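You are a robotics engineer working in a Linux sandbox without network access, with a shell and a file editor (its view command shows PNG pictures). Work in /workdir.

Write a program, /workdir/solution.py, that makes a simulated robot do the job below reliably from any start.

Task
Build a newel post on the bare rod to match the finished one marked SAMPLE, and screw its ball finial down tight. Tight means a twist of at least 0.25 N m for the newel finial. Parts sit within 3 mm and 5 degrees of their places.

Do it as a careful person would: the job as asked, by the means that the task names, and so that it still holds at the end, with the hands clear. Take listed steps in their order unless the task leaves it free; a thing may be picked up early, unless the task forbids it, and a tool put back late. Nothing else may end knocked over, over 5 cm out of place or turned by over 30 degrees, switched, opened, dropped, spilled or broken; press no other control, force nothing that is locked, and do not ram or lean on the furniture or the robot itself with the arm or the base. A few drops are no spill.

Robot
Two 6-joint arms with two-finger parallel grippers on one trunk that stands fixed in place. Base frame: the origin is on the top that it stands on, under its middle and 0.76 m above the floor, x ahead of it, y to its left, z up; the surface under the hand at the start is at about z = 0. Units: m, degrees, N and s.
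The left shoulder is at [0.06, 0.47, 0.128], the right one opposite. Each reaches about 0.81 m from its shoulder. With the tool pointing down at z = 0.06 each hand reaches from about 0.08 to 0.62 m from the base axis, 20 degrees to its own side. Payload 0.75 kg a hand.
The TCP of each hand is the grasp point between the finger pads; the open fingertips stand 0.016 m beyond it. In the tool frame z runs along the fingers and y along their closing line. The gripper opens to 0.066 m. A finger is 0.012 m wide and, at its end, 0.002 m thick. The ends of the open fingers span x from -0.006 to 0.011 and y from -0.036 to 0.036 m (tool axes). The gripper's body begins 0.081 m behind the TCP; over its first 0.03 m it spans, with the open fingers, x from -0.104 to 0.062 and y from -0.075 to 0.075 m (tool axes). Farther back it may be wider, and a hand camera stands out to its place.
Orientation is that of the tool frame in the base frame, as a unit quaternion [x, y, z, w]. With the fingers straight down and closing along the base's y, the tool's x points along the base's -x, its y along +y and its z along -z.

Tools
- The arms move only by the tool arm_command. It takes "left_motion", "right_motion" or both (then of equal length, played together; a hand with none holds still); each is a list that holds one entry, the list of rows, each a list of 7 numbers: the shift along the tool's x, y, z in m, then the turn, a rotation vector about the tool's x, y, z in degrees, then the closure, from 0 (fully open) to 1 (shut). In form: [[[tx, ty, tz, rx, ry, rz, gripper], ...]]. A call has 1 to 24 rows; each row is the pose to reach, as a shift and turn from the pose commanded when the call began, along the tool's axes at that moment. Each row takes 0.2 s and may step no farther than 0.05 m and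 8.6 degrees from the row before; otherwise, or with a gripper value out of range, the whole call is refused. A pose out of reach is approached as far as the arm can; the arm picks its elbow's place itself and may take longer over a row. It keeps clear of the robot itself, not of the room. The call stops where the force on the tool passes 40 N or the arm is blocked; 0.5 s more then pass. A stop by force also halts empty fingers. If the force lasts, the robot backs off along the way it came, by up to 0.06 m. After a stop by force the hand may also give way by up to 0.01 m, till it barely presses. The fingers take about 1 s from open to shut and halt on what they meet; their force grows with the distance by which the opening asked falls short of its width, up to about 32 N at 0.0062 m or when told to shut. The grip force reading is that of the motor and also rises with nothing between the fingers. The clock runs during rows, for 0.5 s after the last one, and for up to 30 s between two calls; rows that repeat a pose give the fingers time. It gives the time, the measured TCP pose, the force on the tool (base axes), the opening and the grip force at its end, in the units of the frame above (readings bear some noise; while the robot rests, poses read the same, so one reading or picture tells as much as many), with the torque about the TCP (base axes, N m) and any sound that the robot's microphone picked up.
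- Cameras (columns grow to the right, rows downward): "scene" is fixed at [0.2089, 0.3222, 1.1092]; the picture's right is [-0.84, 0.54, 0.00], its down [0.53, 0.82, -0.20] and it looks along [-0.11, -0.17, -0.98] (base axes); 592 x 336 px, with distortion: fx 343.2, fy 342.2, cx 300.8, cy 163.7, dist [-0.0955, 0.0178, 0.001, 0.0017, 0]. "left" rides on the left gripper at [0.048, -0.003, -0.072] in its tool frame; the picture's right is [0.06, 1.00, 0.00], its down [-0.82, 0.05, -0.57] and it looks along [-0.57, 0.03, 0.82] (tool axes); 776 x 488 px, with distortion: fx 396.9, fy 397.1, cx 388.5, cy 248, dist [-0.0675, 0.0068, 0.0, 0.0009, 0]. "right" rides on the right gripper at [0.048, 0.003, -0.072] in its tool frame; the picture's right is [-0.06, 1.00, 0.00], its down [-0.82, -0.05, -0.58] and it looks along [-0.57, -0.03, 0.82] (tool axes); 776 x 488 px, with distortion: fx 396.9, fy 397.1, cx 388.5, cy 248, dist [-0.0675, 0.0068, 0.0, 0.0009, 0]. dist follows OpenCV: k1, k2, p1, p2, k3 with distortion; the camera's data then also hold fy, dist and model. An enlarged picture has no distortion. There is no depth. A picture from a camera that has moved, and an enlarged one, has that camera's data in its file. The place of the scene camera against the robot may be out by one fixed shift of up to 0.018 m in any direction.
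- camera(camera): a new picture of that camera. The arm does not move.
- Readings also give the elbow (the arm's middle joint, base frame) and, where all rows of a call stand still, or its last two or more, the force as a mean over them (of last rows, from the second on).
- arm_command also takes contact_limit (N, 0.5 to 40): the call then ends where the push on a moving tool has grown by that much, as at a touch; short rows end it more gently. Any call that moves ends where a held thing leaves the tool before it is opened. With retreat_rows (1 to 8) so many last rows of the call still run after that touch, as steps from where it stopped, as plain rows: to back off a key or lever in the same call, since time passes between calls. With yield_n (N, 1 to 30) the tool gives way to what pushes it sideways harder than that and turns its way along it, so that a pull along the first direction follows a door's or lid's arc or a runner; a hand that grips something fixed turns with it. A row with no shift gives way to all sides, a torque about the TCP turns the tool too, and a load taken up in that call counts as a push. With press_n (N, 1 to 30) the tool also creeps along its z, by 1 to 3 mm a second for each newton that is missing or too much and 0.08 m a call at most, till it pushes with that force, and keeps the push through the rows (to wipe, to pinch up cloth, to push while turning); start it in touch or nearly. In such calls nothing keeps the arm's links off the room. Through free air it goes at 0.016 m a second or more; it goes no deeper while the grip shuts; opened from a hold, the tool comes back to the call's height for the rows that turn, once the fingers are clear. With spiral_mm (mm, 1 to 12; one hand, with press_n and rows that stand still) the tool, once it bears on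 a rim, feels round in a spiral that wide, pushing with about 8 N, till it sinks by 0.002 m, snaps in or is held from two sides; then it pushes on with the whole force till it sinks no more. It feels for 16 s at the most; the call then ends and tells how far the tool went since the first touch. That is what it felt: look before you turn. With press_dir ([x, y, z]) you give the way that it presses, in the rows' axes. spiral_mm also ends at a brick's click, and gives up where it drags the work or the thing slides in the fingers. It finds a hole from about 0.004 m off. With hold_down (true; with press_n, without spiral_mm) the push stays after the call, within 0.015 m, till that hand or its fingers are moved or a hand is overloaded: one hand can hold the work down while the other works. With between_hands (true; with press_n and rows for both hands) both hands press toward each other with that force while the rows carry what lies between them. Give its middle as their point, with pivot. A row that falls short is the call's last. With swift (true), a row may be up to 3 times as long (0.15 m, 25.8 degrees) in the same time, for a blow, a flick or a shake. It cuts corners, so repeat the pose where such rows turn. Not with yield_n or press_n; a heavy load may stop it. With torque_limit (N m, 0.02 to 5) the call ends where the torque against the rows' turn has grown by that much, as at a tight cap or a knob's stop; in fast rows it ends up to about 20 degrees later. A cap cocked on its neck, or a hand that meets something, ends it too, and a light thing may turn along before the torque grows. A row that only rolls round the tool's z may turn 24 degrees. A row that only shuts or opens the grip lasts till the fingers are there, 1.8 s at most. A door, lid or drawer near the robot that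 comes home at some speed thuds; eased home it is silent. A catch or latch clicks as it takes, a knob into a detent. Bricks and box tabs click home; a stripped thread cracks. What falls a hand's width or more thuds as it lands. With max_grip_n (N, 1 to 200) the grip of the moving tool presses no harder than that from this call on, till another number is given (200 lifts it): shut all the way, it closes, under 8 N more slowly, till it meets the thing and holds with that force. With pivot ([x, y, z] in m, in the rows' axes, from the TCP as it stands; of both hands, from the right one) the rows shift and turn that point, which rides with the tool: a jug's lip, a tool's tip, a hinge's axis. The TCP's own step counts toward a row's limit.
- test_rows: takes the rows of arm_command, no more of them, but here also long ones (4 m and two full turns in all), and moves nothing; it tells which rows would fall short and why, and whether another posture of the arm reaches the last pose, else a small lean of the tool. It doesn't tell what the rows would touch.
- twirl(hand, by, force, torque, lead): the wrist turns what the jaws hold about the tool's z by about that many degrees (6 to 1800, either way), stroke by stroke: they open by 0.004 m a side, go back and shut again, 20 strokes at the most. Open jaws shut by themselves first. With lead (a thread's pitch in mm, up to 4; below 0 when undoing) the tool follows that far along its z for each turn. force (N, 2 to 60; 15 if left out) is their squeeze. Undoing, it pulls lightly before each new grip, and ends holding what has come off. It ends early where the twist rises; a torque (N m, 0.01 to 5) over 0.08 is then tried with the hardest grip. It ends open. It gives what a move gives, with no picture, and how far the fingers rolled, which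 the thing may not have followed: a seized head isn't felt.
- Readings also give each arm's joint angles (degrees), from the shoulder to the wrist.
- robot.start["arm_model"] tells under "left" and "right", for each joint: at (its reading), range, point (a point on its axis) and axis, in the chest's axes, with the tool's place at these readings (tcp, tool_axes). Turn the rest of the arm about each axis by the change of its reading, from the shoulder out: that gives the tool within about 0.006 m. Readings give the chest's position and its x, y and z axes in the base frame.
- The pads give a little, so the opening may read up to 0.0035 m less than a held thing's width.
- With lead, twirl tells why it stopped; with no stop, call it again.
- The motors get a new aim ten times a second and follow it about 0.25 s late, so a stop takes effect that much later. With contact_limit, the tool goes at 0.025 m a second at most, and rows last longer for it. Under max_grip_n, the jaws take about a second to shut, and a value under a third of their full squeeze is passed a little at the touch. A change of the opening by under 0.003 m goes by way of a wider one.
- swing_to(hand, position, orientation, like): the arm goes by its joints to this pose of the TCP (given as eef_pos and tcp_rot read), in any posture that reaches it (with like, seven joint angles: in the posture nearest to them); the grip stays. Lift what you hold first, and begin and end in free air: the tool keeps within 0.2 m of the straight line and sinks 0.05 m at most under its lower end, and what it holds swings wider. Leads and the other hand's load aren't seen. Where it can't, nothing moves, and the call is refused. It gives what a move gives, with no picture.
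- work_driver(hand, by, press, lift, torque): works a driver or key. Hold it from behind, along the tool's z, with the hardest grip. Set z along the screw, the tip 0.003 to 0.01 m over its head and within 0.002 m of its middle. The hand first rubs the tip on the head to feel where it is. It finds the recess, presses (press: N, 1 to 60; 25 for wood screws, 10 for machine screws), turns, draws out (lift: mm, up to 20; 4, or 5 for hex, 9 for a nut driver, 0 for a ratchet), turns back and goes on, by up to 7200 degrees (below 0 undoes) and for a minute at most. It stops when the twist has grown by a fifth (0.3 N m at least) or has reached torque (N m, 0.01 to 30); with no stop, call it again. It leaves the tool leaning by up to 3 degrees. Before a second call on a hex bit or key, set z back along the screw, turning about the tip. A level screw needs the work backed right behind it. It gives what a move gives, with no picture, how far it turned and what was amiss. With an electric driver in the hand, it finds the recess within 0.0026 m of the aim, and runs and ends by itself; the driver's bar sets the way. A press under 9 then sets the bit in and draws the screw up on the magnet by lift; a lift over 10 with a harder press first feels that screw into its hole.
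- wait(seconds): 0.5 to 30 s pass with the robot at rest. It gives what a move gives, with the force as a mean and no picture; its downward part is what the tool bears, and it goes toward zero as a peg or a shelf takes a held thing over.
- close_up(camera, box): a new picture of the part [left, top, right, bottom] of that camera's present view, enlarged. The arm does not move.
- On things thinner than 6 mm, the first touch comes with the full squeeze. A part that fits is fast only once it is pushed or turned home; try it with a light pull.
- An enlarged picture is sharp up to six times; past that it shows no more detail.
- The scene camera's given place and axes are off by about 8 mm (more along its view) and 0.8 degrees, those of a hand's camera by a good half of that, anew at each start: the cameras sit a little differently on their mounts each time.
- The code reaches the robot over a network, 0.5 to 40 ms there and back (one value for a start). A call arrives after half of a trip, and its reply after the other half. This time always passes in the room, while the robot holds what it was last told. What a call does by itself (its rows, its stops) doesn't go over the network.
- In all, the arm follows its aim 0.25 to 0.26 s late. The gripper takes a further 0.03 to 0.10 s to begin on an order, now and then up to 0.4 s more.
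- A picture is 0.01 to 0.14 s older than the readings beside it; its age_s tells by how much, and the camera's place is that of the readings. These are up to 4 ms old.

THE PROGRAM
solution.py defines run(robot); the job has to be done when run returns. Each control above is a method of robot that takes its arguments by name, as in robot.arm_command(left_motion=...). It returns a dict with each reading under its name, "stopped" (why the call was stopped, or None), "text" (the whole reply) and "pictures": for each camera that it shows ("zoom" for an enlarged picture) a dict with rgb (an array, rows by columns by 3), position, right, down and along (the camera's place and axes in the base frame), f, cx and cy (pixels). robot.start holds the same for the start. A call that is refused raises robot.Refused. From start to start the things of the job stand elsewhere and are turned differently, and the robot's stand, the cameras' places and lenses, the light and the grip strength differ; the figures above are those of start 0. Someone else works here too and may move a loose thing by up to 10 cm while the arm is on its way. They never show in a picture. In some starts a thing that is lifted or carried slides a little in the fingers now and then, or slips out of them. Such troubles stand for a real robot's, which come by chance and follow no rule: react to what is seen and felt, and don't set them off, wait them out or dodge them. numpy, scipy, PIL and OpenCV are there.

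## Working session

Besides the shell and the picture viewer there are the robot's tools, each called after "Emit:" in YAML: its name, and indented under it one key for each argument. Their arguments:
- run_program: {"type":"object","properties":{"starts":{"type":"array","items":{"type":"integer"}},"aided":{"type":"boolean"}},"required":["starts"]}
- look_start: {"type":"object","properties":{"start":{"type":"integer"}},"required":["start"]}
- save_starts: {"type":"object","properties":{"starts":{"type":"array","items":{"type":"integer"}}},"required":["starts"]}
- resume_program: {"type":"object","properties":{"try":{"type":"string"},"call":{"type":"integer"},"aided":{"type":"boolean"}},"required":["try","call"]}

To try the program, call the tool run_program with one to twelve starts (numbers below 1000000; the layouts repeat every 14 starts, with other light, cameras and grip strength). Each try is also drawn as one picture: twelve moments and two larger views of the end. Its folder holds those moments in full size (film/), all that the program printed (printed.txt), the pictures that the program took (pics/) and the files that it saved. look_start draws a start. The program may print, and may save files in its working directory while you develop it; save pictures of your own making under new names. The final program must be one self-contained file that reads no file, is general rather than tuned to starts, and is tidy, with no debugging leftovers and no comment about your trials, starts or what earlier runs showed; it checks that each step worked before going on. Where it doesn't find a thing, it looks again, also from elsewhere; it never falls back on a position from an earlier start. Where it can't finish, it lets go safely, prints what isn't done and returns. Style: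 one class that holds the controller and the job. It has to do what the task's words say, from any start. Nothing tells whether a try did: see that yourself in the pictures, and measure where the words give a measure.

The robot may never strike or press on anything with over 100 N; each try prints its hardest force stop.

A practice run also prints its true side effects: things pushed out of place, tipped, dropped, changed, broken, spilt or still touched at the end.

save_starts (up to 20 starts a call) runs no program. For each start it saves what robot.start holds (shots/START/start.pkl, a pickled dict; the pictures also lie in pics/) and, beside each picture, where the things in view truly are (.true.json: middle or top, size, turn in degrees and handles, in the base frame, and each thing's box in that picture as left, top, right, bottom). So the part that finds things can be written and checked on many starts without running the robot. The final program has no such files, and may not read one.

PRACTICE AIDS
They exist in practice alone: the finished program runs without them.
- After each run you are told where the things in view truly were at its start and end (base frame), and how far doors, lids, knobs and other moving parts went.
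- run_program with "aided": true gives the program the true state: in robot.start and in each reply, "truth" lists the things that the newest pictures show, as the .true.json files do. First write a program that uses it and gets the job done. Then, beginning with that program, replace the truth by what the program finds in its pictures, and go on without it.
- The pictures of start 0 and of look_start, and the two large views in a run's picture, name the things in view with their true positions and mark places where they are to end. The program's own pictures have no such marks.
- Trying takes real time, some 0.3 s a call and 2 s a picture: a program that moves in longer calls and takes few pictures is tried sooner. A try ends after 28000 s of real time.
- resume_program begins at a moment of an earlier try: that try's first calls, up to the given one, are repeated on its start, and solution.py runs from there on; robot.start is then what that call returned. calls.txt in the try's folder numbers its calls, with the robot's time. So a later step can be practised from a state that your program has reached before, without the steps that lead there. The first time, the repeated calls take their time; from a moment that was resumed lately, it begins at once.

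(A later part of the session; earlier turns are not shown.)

View /workdir/v.png

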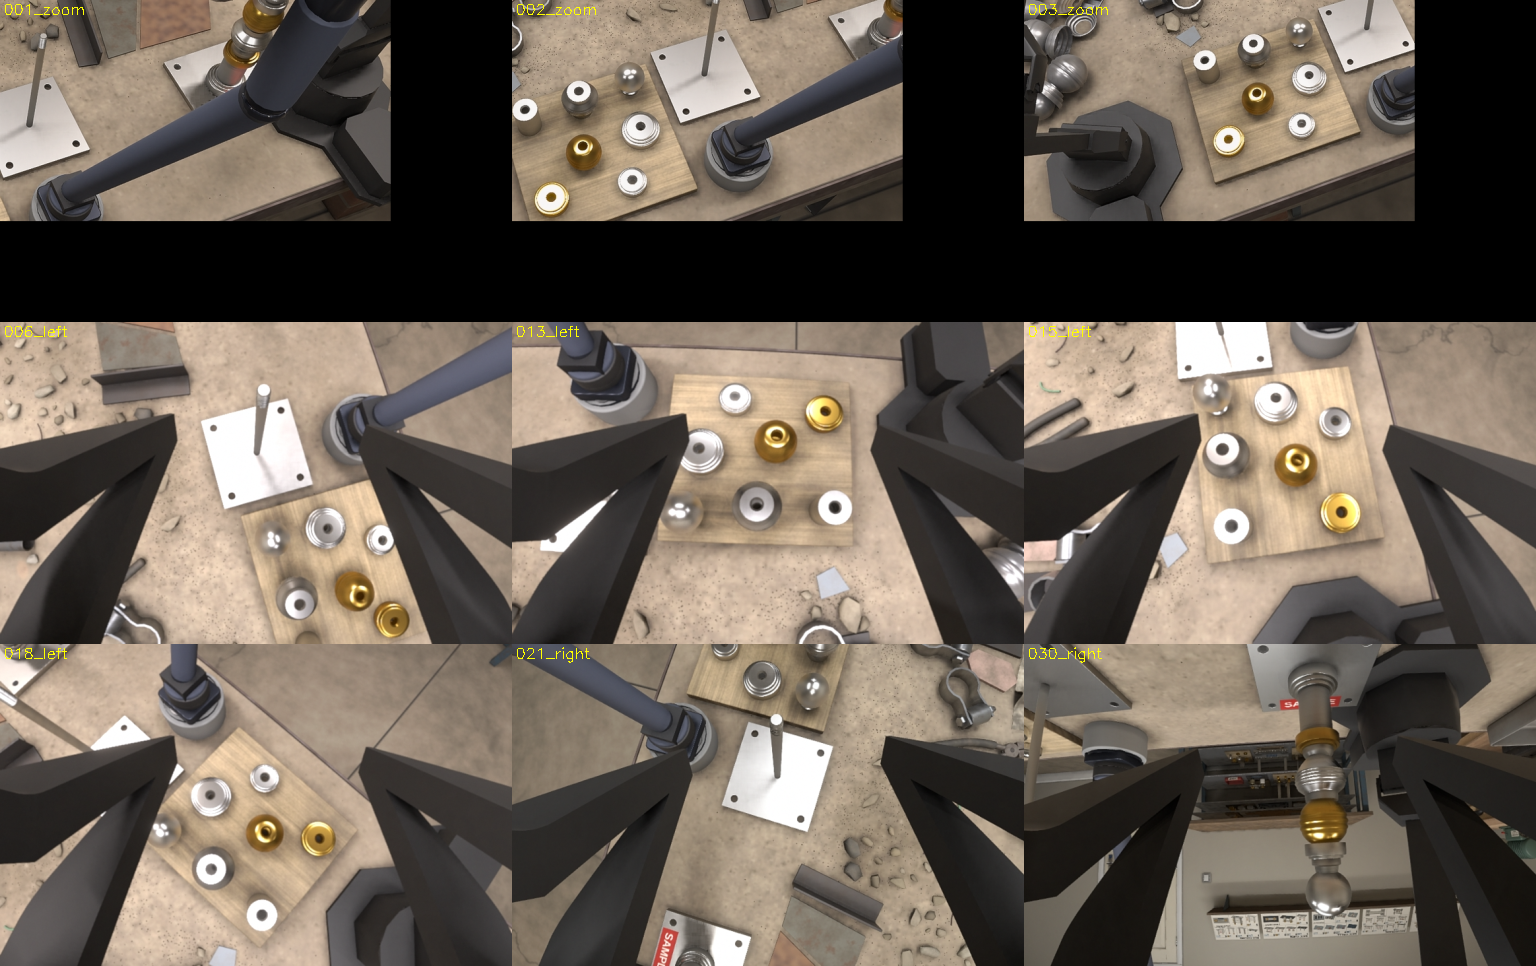

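```bash
cd /workdir && ls -la . src dev runs && cat mk.sh
```

```text
.:
total 6500
drwxr-xr-x  9 agent agent    4096 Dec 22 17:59 .
drwxr-xr-x 22 root  root     4096 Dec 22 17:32 ..
drwxr-xr-x  2 agent agent    4096 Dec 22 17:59 __pycache__
drwxr-xr-x  2 agent agent    4096 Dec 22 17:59 dev
-rw-r--r--  1 agent agent 4731630 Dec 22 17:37 m_scene.png
-rwxr-xr-x  1 agent agent     166 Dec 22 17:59 mk.sh
drwxr-xr-x  2 agent agent    4096 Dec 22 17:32 pics
drwxr-xr-x 11 agent agent    4096 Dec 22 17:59 runs
drwxr-xr-x 16 agent agent    4096 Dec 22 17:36 shots
-rw-r--r--  1 agent agent   35607 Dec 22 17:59 solution.py
drwxr-xr-x  2 agent agent    4096 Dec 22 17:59 src
drwxr-xr-x  3 agent agent    4096 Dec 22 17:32 start0
-rw-r--r--  1 agent agent 1835465 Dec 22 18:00 v.png

dev:
total 72
drwxr-xr-x 2 agent agent 4096 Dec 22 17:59 .
drwxr-xr-x 9 agent agent 4096 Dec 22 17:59 ..
-rw-r--r-- 1 agent agent 1844 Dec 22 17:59 devbase.py
-rw-r--r-- 1 agent agent  802 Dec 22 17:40 e1.py
-rw-r--r-- 1 agent agent 1013 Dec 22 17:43 e2.py
-rw-r--r-- 1 agent agent 1211 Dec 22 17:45 e3.py
-rw-r--r-- 1 agent agent 1011 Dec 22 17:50 e4.py
-rw-r--r-- 1 agent agent 1271 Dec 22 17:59 e5.py
-rw-r--r-- 1 agent agent 1474 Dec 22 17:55 errm.py
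-rw-r--r-- 1 agent agent 2064 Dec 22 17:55 fing.py
-rw-r--r-- 1 agent agent 2423 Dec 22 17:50 geo.py
-rw-r--r-- 1 agent agent 4242 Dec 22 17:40 kin.py
-rw-r--r-- 1 agent agent 1507 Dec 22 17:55 lag.py
-rw-r--r-- 1 agent agent  627 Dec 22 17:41 mont.py
-rw-r--r-- 1 agent agent 1504 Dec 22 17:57 t_vis.py
-rw-r--r-- 1 agent agent 5238 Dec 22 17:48 vis0.py

runs:
total 44
drwxr-xr-x 11 agent agent 4096 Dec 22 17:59 .
drwxr-xr-x  9 agent agent 4096 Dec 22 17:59 ..
drwxr-xr-x  3 agent agent 4096 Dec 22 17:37 002_start1
drwxr-xr-x  4 agent agent 4096 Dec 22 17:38 003_start4
drwxr-xr-x  4 agent agent 4096 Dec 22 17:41 004_start4
drwxr-xr-x  4 agent agent 4096 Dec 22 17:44 005_start4
drwxr-xr-x  4 agent agent 4096 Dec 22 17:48 006_start4
drwxr-xr-x  4 agent agent 4096 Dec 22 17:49 006_start7
drwxr-xr-x  4 agent agent 4096 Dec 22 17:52 007_start4
drwxr-xr-x  4 agent agent 4096 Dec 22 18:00 008_start5
drwxr-xr-x  4 agent agent 4096 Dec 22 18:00 008_start7

src:
total 48
drwxr-xr-x 2 agent agent  4096 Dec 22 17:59 .
drwxr-xr-x 9 agent agent  4096 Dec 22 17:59 ..
-rw-r--r-- 1 agent agent  7277 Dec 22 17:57 a_head.py
-rw-r--r-- 1 agent agent 13026 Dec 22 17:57 b_vision.py
-rw-r--r-- 1 agent agent 12189 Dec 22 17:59 c_ctrl.py
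-rw-r--r-- 1 agent agent    47 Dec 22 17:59 z_tail.py
#!/bin/bash
cd /workdir
if [ -n "$1" ]; then cat src/[a-y]*.py dev/devbase.py $1 > solution.py; else cat src/*.py > solution.py; fi
python3 -m py_compile solution.py
```

```bash
cd /workdir && cat src/a_head.py src/b_vision.py
```

```text
"""Build a newel post on the bare rod to match the sample, and screw its finial tight.

One hand carries the parts with its fingers leaning, so that its camera looks straight down
and the rod passes the gripper while a part is lowered to its seat. The hand that reaches
over the rod upright then turns the finial down. Lengths are in metres, angles in degrees.
"""
import itertools
from types import SimpleNamespace

import cv2
import numpy as np
from scipy.optimize import least_squares, linear_sum_assignment
from scipy.spatial.transform import Rotation

UP = np.array([0.0, 0.0, 1.0])

# The arm: link lengths, joint ranges, and how far a joint rests from its command.
ELBOW_OFFSET, UPPER_ARM, FOREARM, WRIST_TO_TCP = 0.06, 0.30, 0.30, 0.20
JOINT_LOW = np.array([-175.0, -104.0, 2.0, -175.0, -105.0, -175.0])
JOINT_HIGH = np.array([175.0, 70.0, 178.0, 175.0, 126.0, 175.0])
JOINT_PLAY = np.array([0.23, 1.10, 0.62, 0.25, 0.40, 0.35])
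JOINT_SAG = np.array([0.0, -1.13, -0.45, 0.0, 0.0, 0.0])
FULL_OPENING = 0.066
PAD_X = 0.0025

# Outline of a fingertip in tool axes (y from the inner face), as the hand camera sees it.
FINGER_OUTLINE = np.array([[0.0147, 0.0050, -0.010], [0.0077, 0.0002, 0.016],
                           [-0.0027, 0.0002, 0.016], [-0.0096, 0.0019, -0.006]])

# The foot plate with its rod, and the board that the parts wait on.
PLATE_HALF, PLATE_TOP, BOLT_OFFSET, BOLT_RADIUS = 0.07, 0.008, 0.055, 0.005
ROD_RADIUS, ROD_TIP_RADIUS, ROD_TOP = 0.005, 0.0045, 0.237
BOARD_TOP = 0.015
BORE_RIM = 0.0075
THREAD_PITCH_MM, TIGHT_TORQUE = 1.5, 0.25


def turned_part(outline, circles, grip, brass=False):
    """A part of revolution: outline and crisp circles as (radius, height), and where to hold it."""
    outline = np.array(outline, float)
    return SimpleNamespace(outline=outline, circles=circles, grip=grip, brass=brass,
                           radius=outline[:, 0].max(), height=outline[-1, 1])


def arc(radius, half_height, middle, low, high):
    """Outline of a rounded body between two heights."""
    z = np.linspace(low, high, 17)
    return list(zip(radius * np.sqrt(np.maximum(1 - ((z - middle) / half_height) ** 2, 0)), z))


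FINIAL = "finial"
PARTS = {
    "foot cover": turned_part(
        [(0.030, 0.0005), (0.030, 0.0115), (0.0262, 0.013), (0.0262, 0.0165), (0.0225, 0.018),
         (0.0225, 0.022)], [(BORE_RIM, 0.022), (0.0222, 0.022), (0.026, 0.017)], 0.009),
    "tube": turned_part(
        [(0.019, 0.0), (0.019, 0.055)], [(BORE_RIM, 0.055), (0.019, 0.055)], 0.035),
    "collar": turned_part(
        [(0.0255, 0.0005), (0.0255, 0.0115), (0.022, 0.013), (0.022, 0.016)],
        [(BORE_RIM, 0.016), (0.0215, 0.016)], 0.009, brass=True),
    "urn": turned_part(
        [(0.0175, 0.0), (0.0175, 0.006), (0.0145, 0.011), (0.027, 0.028), (0.029, 0.034),
         (0.029, 0.040), (0.027, 0.046), (0.018, 0.052), (0.018, 0.060)],
        [(BORE_RIM, 0.060), (0.018, 0.060)], 0.037),
    "bead": turned_part(
        arc(0.0263, 0.0268, 0.023, 0.0, 0.046), [(BORE_RIM, 0.046)], 0.023, brass=True),
    "neck ring": turned_part(
        [(0.022, 0.0005), (0.022, 0.0115), (0.0185, 0.013), (0.0185, 0.016)],
        [(BORE_RIM, 0.016), (0.018, 0.016)], 0.009),
    FINIAL: turned_part(
        [(0.015, 0.0), (0.015, 0.007), (0.010, 0.011)] + arc(0.0232, 0.0232, 0.0358, 0.015, 0.059),
        [], 0.0358),
}


# ---------------------------------------------------------------- geometry

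def turn(axis, degrees):
    return Rotation.from_euler(axis, degrees, degrees=True).as_matrix()


def from_rotvec(degrees):
    return Rotation.from_rotvec(degrees, degrees=True).as_matrix()


def to_rotvec(matrix):
    return Rotation.from_matrix(matrix).as_rotvec(degrees=True)


def unit(vector):
    return vector / (np.linalg.norm(vector, axis=-1, keepdims=True) + 1e-12)


def heading(azimuth):
    return np.array([np.cos(np.radians(azimuth)), np.sin(np.radians(azimuth)), 0.0])


def bearing(vector):
    return np.degrees(np.arctan2(vector[1], vector[0]))


def leaning_tool(azimuth, lean):
    """Tool axes with level jaws, the fingers leaning toward the azimuth and the camera on top."""
    return turn("z", azimuth) @ turn("y", 180 - lean) @ turn("z", 180)


def forward_kinematics(arm, q):
    axes = turn("z", arm.sense * q[0]) @ turn("y", q[1])
    point = arm.shoulder + axes @ [ELBOW_OFFSET, 0, UPPER_ARM]
    axes = axes @ turn("y", q[2])
    point = point + FOREARM * axes[:, 2]
    axes = axes @ turn("ZYZ", [arm.sense * q[3], q[4], arm.sense * q[5]])
    return point + WRIST_TO_TCP * axes[:, 2], axes


def inverse_kinematics(arm, point, axes, margin=0.0):
    """Joint angles with the wrist bent forward, or None where the pose is out of reach."""
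    wrist = point - WRIST_TO_TCP * axes[:, 2] - arm.shoulder
    reach, upper = np.linalg.norm(wrist), np.hypot(ELBOW_OFFSET, UPPER_ARM)
    if reach > upper + FOREARM - 0.001 - 0.002 * margin:
        return None
    crook = np.degrees(np.arctan2(ELBOW_OFFSET, UPPER_ARM))
    at_shoulder = np.degrees(np.arccos((upper**2 + reach**2 - FOREARM**2) / (2 * upper * reach)))
    at_elbow = np.degrees(np.arccos((upper**2 + FOREARM**2 - reach**2) / (2 * upper * FOREARM)))
    waist = bearing(wrist)
    shoulder = np.degrees(np.arctan2(np.hypot(*wrist[:2]), wrist[2])) - at_shoulder - crook
    elbow = 180 - at_elbow + crook
    rest = (turn("z", waist) @ turn("y", shoulder + elbow)).T @ axes
    q = np.array([arm.sense * waist, shoulder, elbow, arm.sense * bearing(rest[:, 2]),
                  np.degrees(np.arccos(np.clip(rest[2, 2], -1, 1))),
                  arm.sense * bearing([-rest[2, 0], rest[2, 1]])])
    return q if np.all(q > JOINT_LOW + margin) and np.all(q < JOINT_HIGH - margin) else None


def box_points(x, y, z, counts):
    grids = [np.linspace(*span, count) for span, count in zip((x, y, z), counts)]
    return np.stack(np.meshgrid(*grids), -1).reshape(-1, 3)


def finger_points(opening):
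    """Points over both fingers, in tool axes."""
    points = [(x, side * (opening / 2 + y), 0.016 - 0.068 * t)
              for t in np.linspace(0, 1, 9) for side in (-1, 1)
              for x in (-0.003 - 0.023 * t, PAD_X, 0.008 + 0.020 * t)
              for y in (0.004 * t, 0.003 + 0.010 * t + 0.014 * t * t)]
    roots = [box_points((-0.022, 0.022), (side * opening / 2, side * (opening / 2 + 0.028)),
                        (-0.081, -0.05), (3, 3, 3)) for side in (-1, 1)]
    return np.vstack([points] + roots)


HAND_BODY = np.vstack([
    box_points((-0.032, 0.024), (-0.075, 0.075), (-0.111, -0.081), (4, 11, 2)),
    box_points((-0.035, 0.024), (-0.035, 0.035), (-0.23, -0.11), (3, 4, 7)),
    box_points((0.044, 0.062), (-0.012, 0.012), (-0.090, -0.070), (2, 3, 2)),
    [(x, y, z) for y in (-0.023, 0.0, 0.023)
     for x, z in ((-0.103, -0.094), (-0.113, -0.116), (-0.084, -0.103), (-0.064, -0.112))]])


def gap_to_posts(points, posts):
    """Least distance from the points to upright cylinders given as (x, y, radius, top)."""
    posts = np.asarray(posts, float)
    sideways = np.linalg.norm(points[:, None, :2] - posts[:, :2], axis=2) - posts[:, 2]
    above = points[:, 2:] - posts[:, 3]
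    outside = np.hypot(np.maximum(sideways, 0), np.maximum(above, 0))
    return (outside + np.minimum(np.maximum(sideways, above), 0)).min()


# ---------------------------------------------------------------- vision

def make_view(picture, position=None, axes=None):
    """A picture with its lens and the camera's pose; `blind` marks what the robot itself hides."""
    if axes is None:
        position = np.array(picture["position"], float)
        axes = np.stack([picture["right"], picture["down"], picture["along"]], 1)
        axes = Rotation.from_matrix(axes).as_matrix()
    rgb = np.asarray(picture["rgb"], np.float32)
    rgb = rgb * (140 / max(np.percentile(rgb, 70), 20))
    smooth = cv2.GaussianBlur(rgb, (0, 0), 0.9)
    return SimpleNamespace(
        rgb=rgb, position=position, axes=axes, blind=np.zeros(rgb.shape[:2], np.uint8),
        focal=np.array([picture["f"], picture.get("fy", picture["f"])]),
        centre=np.array([picture["cx"], picture["cy"]]),
        dist=np.array(picture.get("dist", np.zeros(5)), float),
        gradient=[cv2.Sobel(smooth, -1, *order, ksize=3) / 8 for order in ((1, 0), (0, 1))])


def project(view, points):
    local = (points - view.position) @ view.axes
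    flat = np.clip(local[..., :2] / np.maximum(local[..., 2:], 1e-4), -1.6, 1.6)
    x, y = flat[..., 0], flat[..., 1]
    k1, k2, p1, p2 = view.dist[:4]
    r2 = x * x + y * y
    scale = 1 + k1 * r2 + k2 * r2 * r2
    bent = np.stack([x * scale + 2 * p1 * x * y + p2 * (r2 + 2 * x * x),
                     y * scale + p1 * (r2 + 2 * y * y) + 2 * p2 * x * y], -1)
    return bent * view.focal + view.centre


def sample(image, pixels, outside=0):
    """The image's values at an array of pixel positions."""
    flat = pixels.reshape(-1, 2).astype(np.float32)
    padded = np.vstack([flat, np.zeros((-len(flat) % 1024, 2), np.float32)]).reshape(-1, 1024, 2)
    values = cv2.remap(image, padded, None, cv2.INTER_LINEAR, borderValue=[outside] * 4)
    return values.reshape(-1, *image.shape[2:])[:len(flat)].reshape(*pixels.shape[:-1], *image.shape[2:])


def is_visible(view, pixels):
    return sample(view.blind, pixels, outside=1) == 0


def brassiness(rgb):
    """1 for the deep yellow of brass, 0 for steel and wood."""
    red, green, blue = np.moveaxis(rgb, -1, 0)
    return np.clip(((np.minimum(red, 1.3 * green) - blue) / (red + green + blue + 30) - 0.21) / 0.06, 0, 1)


def rectify(view, points, blur):
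    """Resample the view on a grid of points: its colours, its edge directions and what is seen.

    An edge direction is a complex number at twice the angle of the edge's normal, so that
    it doesn't matter which side of the edge is the brighter.
    """
    pixels = project(view, points)
    rgb = sample(view.rgb, pixels)
    seen = cv2.erode(is_visible(view, pixels).astype(np.uint8), np.ones((2 * int(blur + 1.5) + 1,) * 2))
    smooth = cv2.GaussianBlur(rgb, (0, 0), blur)
    slope = (cv2.Sobel(smooth, -1, 1, 0, ksize=3) + 1j * cv2.Sobel(smooth, -1, 0, 1, ksize=3)) / 8
    doubled = (slope * slope).sum(2)
    field = seen * doubled / (np.abs(doubled) + 40 / blur**2)
    return rgb, np.dstack([field.real, field.imag]).astype(np.float32), seen


def level_grid(centre, half, step, height):
    ticks = np.arange(-half, half + step / 2, step)
    x, y = np.meshgrid(centre[0] + ticks, centre[1] + ticks)
    return np.dstack([x, y, np.full_like(x, height)])


def circle_edges(centre, radius, count):
    """Points and tangents of a level circle."""
    angle = (np.arange(count) + 0.5) * 2 * np.pi / count
    out = np.stack([np.cos(angle), np.sin(angle), 0 * angle], 1)
    return np.hstack([np.asarray(centre) + radius * out, np.cross(UP, out)])


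def line_edges(start, end, count):
    start, end = np.asarray(start, float), np.asarray(end, float)
    points = start + (np.arange(count)[:, None] + 0.5) / count * (end - start)
    return np.hstack([points, np.tile(unit(end - start), (count, 1))])


def plate_edges():
    corners = np.array([[1, 1], [-1, 1], [-1, -1], [1, -1], [1, 1]])
    sides = [line_edges([*a, PLATE_TOP], [*b, PLATE_TOP], 20)
             for a, b in zip(PLATE_HALF * corners, PLATE_HALF * corners[1:])]
    bolts = [circle_edges([*c, PLATE_TOP], BOLT_RADIUS, 16) for c in BOLT_OFFSET * corners[:4]]
    return np.vstack(sides + bolts)


def rod_edges(camera, bare_from):
    """The flanks and the tip of the rod, as seen from a camera placed in the plate's axes."""
    distance = np.hypot(*camera[:2])
    spread = np.degrees(np.arccos(min(ROD_RADIUS / distance, 1)))
    feet = [ROD_RADIUS * heading(bearing(camera) + side * spread) for side in (-1, 1)]
    count = int(6 + 120 * (ROD_TOP - bare_from))
    flanks = [line_edges(foot + (bare_from + 0.003) * UP, foot + (ROD_TOP - 0.001) * UP, count)
              for foot in feet]
    return np.vstack(flanks + [circle_edges(ROD_TOP * UP, ROD_TIP_RADIUS, 24)])


def part_edges(part, camera, count=48):
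    """The silhouette and the circles of a part that a camera above it sees, in the part's axes."""
    radius, height = part.outline.T
    ring = circle_edges(np.zeros(3), 1.0, count)
    out = ring[:, :3]
    widest = np.argmax((radius - (out @ camera)[:, None]) / (camera[2] - height), axis=1)
    edges = [np.hstack([out * radius[widest, None] + UP * height[widest, None], ring[:, 3:]])]
    for circle_radius, circle_height in part.circles:
        circle = circle_edges(circle_height * UP, circle_radius, count)
        higher = height > circle_height + 1e-4
        share = (height[higher] - circle_height) / (camera[2] - circle_height)
        sight = circle[:, None, :2] + share[:, None] * (camera[:2] - circle[:, None, :2])
        free = np.all(np.linalg.norm(sight, axis=2) > radius[higher] + 0.0005, axis=1)
        apart = np.linalg.norm(circle[:, :3] - edges[0][:, :3], axis=1) > 0.001
        edges.append(circle[free & apart])
    return np.vstack(edges)


def finger_edges(opening):
    outlines = [FINGER_OUTLINE * [1, side, 1] + [0, side * opening / 2, 0] for side in (-1, 1)]
    return np.vstack([line_edges(a, b, 14) for outline in outlines for a, b in zip(outline, outline[1:])])


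def placed(edges, position, axes):
    return np.hstack([edges[:, :3] @ axes.T + position, edges[:, 3:] @ axes.T])


def edge_pixels(view, edges):
    """Where the edges lie in the picture, and their normals there."""
    pixels = project(view, edges[:, :3])
    along = unit(project(view, edges[:, :3] + 1e-4 * edges[:, 3:]) - pixels)
    return pixels, along[:, ::-1] * [1, -1]


def match_edges(view, pixels, normals, reach):
    """The offset along each normal to the best edge within reach, and whether there is one."""
    offsets = np.arange(-reach, reach + 0.01, 0.25)
    probes = pixels[:, None] + offsets[:, None] * normals[:, None]
    dx, dy = (sample(gradient, probes) for gradient in view.gradient)
    nx, ny = normals[:, None, :1], normals[:, None, 1:]
    across = np.linalg.norm(dx * nx + dy * ny, axis=2)
    aligned = across > 1.5 * np.linalg.norm(dy * nx - dx * ny, axis=2)
    peak = np.zeros_like(aligned)
    peak[:, 1:-1] = (across[:, 1:-1] >= across[:, :-2]) & (across[:, 1:-1] > across[:, 2:])
    worth = peak * aligned * (across > 3) * np.sqrt(np.minimum(across, 30)) * np.exp(-(offsets / reach) ** 2)
    return offsets[worth.argmax(1)], worth.max(1) > 0


def fit_pose(view, model, position, axes, position_doubt, angle_doubt, reaches=(6, 4, 3, 2, 2), pivot=None):
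    """Move a model until its edges lie on the picture's. The doubts say how far it may go.

    The model is a function of the camera's place in the model's axes. The result's `support`
    is the share of the visible edges that the picture confirms.
    """
    pivot = np.zeros(3) if pivot is None else pivot
    doubt = np.r_[np.broadcast_to(position_doubt, 3), np.broadcast_to(angle_doubt, 3)]

    def pose(x):
        moved = from_rotvec(x[3:] * doubt[3:]) @ axes
        return position + x[:3] * doubt[:3] + (axes - moved) @ pivot, moved

    def misfit(x):
        origin, moved = pose(x)
        error = ((project(view, points @ moved.T + origin) - targets) * normals).sum(1)
        soft = np.sign(error) * np.sqrt(np.log1p((error / scale) ** 2)) * scale
        return np.r_[soft / 1.2, x]

    x = np.zeros(6)
    for reach in reaches:
        origin, moved = pose(x)
        edges = model((view.position - origin) @ moved)
        pixels, normals = edge_pixels(view, placed(edges, origin, moved))
        visible = is_visible(view, pixels)
        offsets, found = match_edges(view, pixels, normals, reach)
        found &= visible
        points, normals, scale = edges[found, :3], normals[found], reach / 3
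        targets = pixels[found] + offsets[found, None] * normals
        x = least_squares(misfit, x, diff_step=None, max_nfev=12).x
    origin, moved = pose(x)
    confirmed = found & (np.abs(offsets) < 1.3)
    return SimpleNamespace(position=origin, axes=moved, confirmed=confirmed, visible=visible,
                           support=confirmed.sum() / max(visible.sum(), 0.4 * len(visible)))


def best_shift(view, edges, shifts, blur=1.5):
    """Of these shifts of the edges, the one that suits the picture best, with its score."""
    smooth = cv2.GaussianBlur(view.rgb, (0, 0), blur)
    slope = (cv2.Sobel(smooth, -1, 1, 0, ksize=3) + 1j * cv2.Sobel(smooth, -1, 0, 1, ksize=3)) / 8
    doubled = (slope * slope).sum(2)
    field = (view.blind == 0) * doubled / (np.abs(doubled) + 40 / blur**2)
    _, normals = edge_pixels(view, edges)
    wanted = (normals[:, 0] + 1j * normals[:, 1]) ** 2
    found = sample(np.dstack([field.real, field.imag]).astype(np.float32),
                   project(view, edges[:, :3] + shifts[:, None]))
    scores = (found[..., 0] * wanted.real + found[..., 1] * wanted.imag).mean(1)
    return shifts[scores.argmax()], scores.max()


def search_plate(view, centre, half):
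    """The most plate-like place within `half` of the centre: (score, position, yaw)."""
    step, size = 0.002, 56
    grid = level_grid(centre, half + size * step, step, PLATE_TOP)
    _, field, _ = rectify(view, grid, 1.2)
    best = (0.0, np.array([*centre[:2], 0.0]), 0.0)
    for yaw, scale in itertools.product(range(0, 90, 3), (0.96, 1.0, 1.04)):
        edges = placed(plate_edges(), np.zeros(3), turn("z", yaw))
        cells = np.round(edges[:, :2] * scale / step).astype(int) + size
        wanted = -(edges[:, 3] + 1j * edges[:, 4]) ** 2
        template = np.zeros((2 * size + 1, 2 * size + 1, 2), np.float32)
        np.add.at(template, (cells[:, 1], cells[:, 0]), np.stack([wanted.real, wanted.imag], 1))
        scores = cv2.matchTemplate(field, template, cv2.TM_CCORR) / len(edges)
        row, column = np.unravel_index(scores.argmax(), scores.shape)
        if scores[row, column] > best[0]:
            best = (scores[row, column], grid[row + size, column + size] * [1, 1, 0], yaw)
    return best


def part_scores(view, names, centre, half, floor, step=0.0015):
    """For each part, a map of how well it would explain the view, standing at each grid point.

    Also gives the grid and, for each part, the share of its edges that the view can show.
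    """
    grid = level_grid(centre, half, step, floor)
    fine, level = step / 1.5, floor + 0.025
    photo_grid = level_grid(centre, half + 0.07, fine, level)
    rgb, field, seen = rectify(view, photo_grid, 1.0)
    layers = np.dstack([field, seen, brassiness(cv2.GaussianBlur(rgb, (0, 0), 1.5)) * seen]).astype(np.float32)
    camera, drop = view.position[:2], view.position[2] - floor
    away = (grid[..., :2] - camera).astype(np.float32)

    def layers_at(out, radius, height):
        spot = (away + np.multiply.outer(radius, out)) * np.asarray((view.position[2] - level) / (drop - height))[..., None]
        cells = (spot + camera - photo_grid[0, 0, :2]) / fine
        return cv2.remap(layers, cells.astype(np.float32), None, cv2.INTER_LINEAR)

    scores, shares = {}, {}
    for name in names:
        part = PARTS[name]
        radius, height = part.outline.T
        circles = part.circles[:2]
        total, colour = 0, 0
        for out in circle_edges(np.zeros(3), 1.0, 28)[:, :2]:
            reach = np.linspace(-1, 1, 401)
            table = np.argmax((reach[:, None] + radius) / (drop - height), axis=1)
            widest = table[np.clip((away @ out + 1) * 200 + 0.5, 0, 400).astype(int)]
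            found = layers_at(out, radius[widest], height[widest]) * (2 if len(circles) > 1 else 1.5)
            found = found + sum(layers_at(out, *circle) for circle in circles)
            wanted = (out[0] + 1j * out[1]) ** 2
            total = total + np.dstack([found[..., 0] * wanted.real + found[..., 1] * wanted.imag, found[..., 2]])
            colour = colour + layers_at(out, 0.85 * radius[widest], height[widest])[..., 2:]
        total = total / (28 * (len(circles) + (2 if len(circles) > 1 else 1.5)))
        brass = colour[..., 1] / np.maximum(colour[..., 0], 1)
        mismatch = np.clip(1 - brass / 0.4 if part.brass else (brass - 0.2) / 0.4, 0, 1)
        scores[name] = total[..., 0] - 0.4 * mismatch * total[..., 1]
        shares[name] = total[..., 1]
    return grid, scores, shares
```

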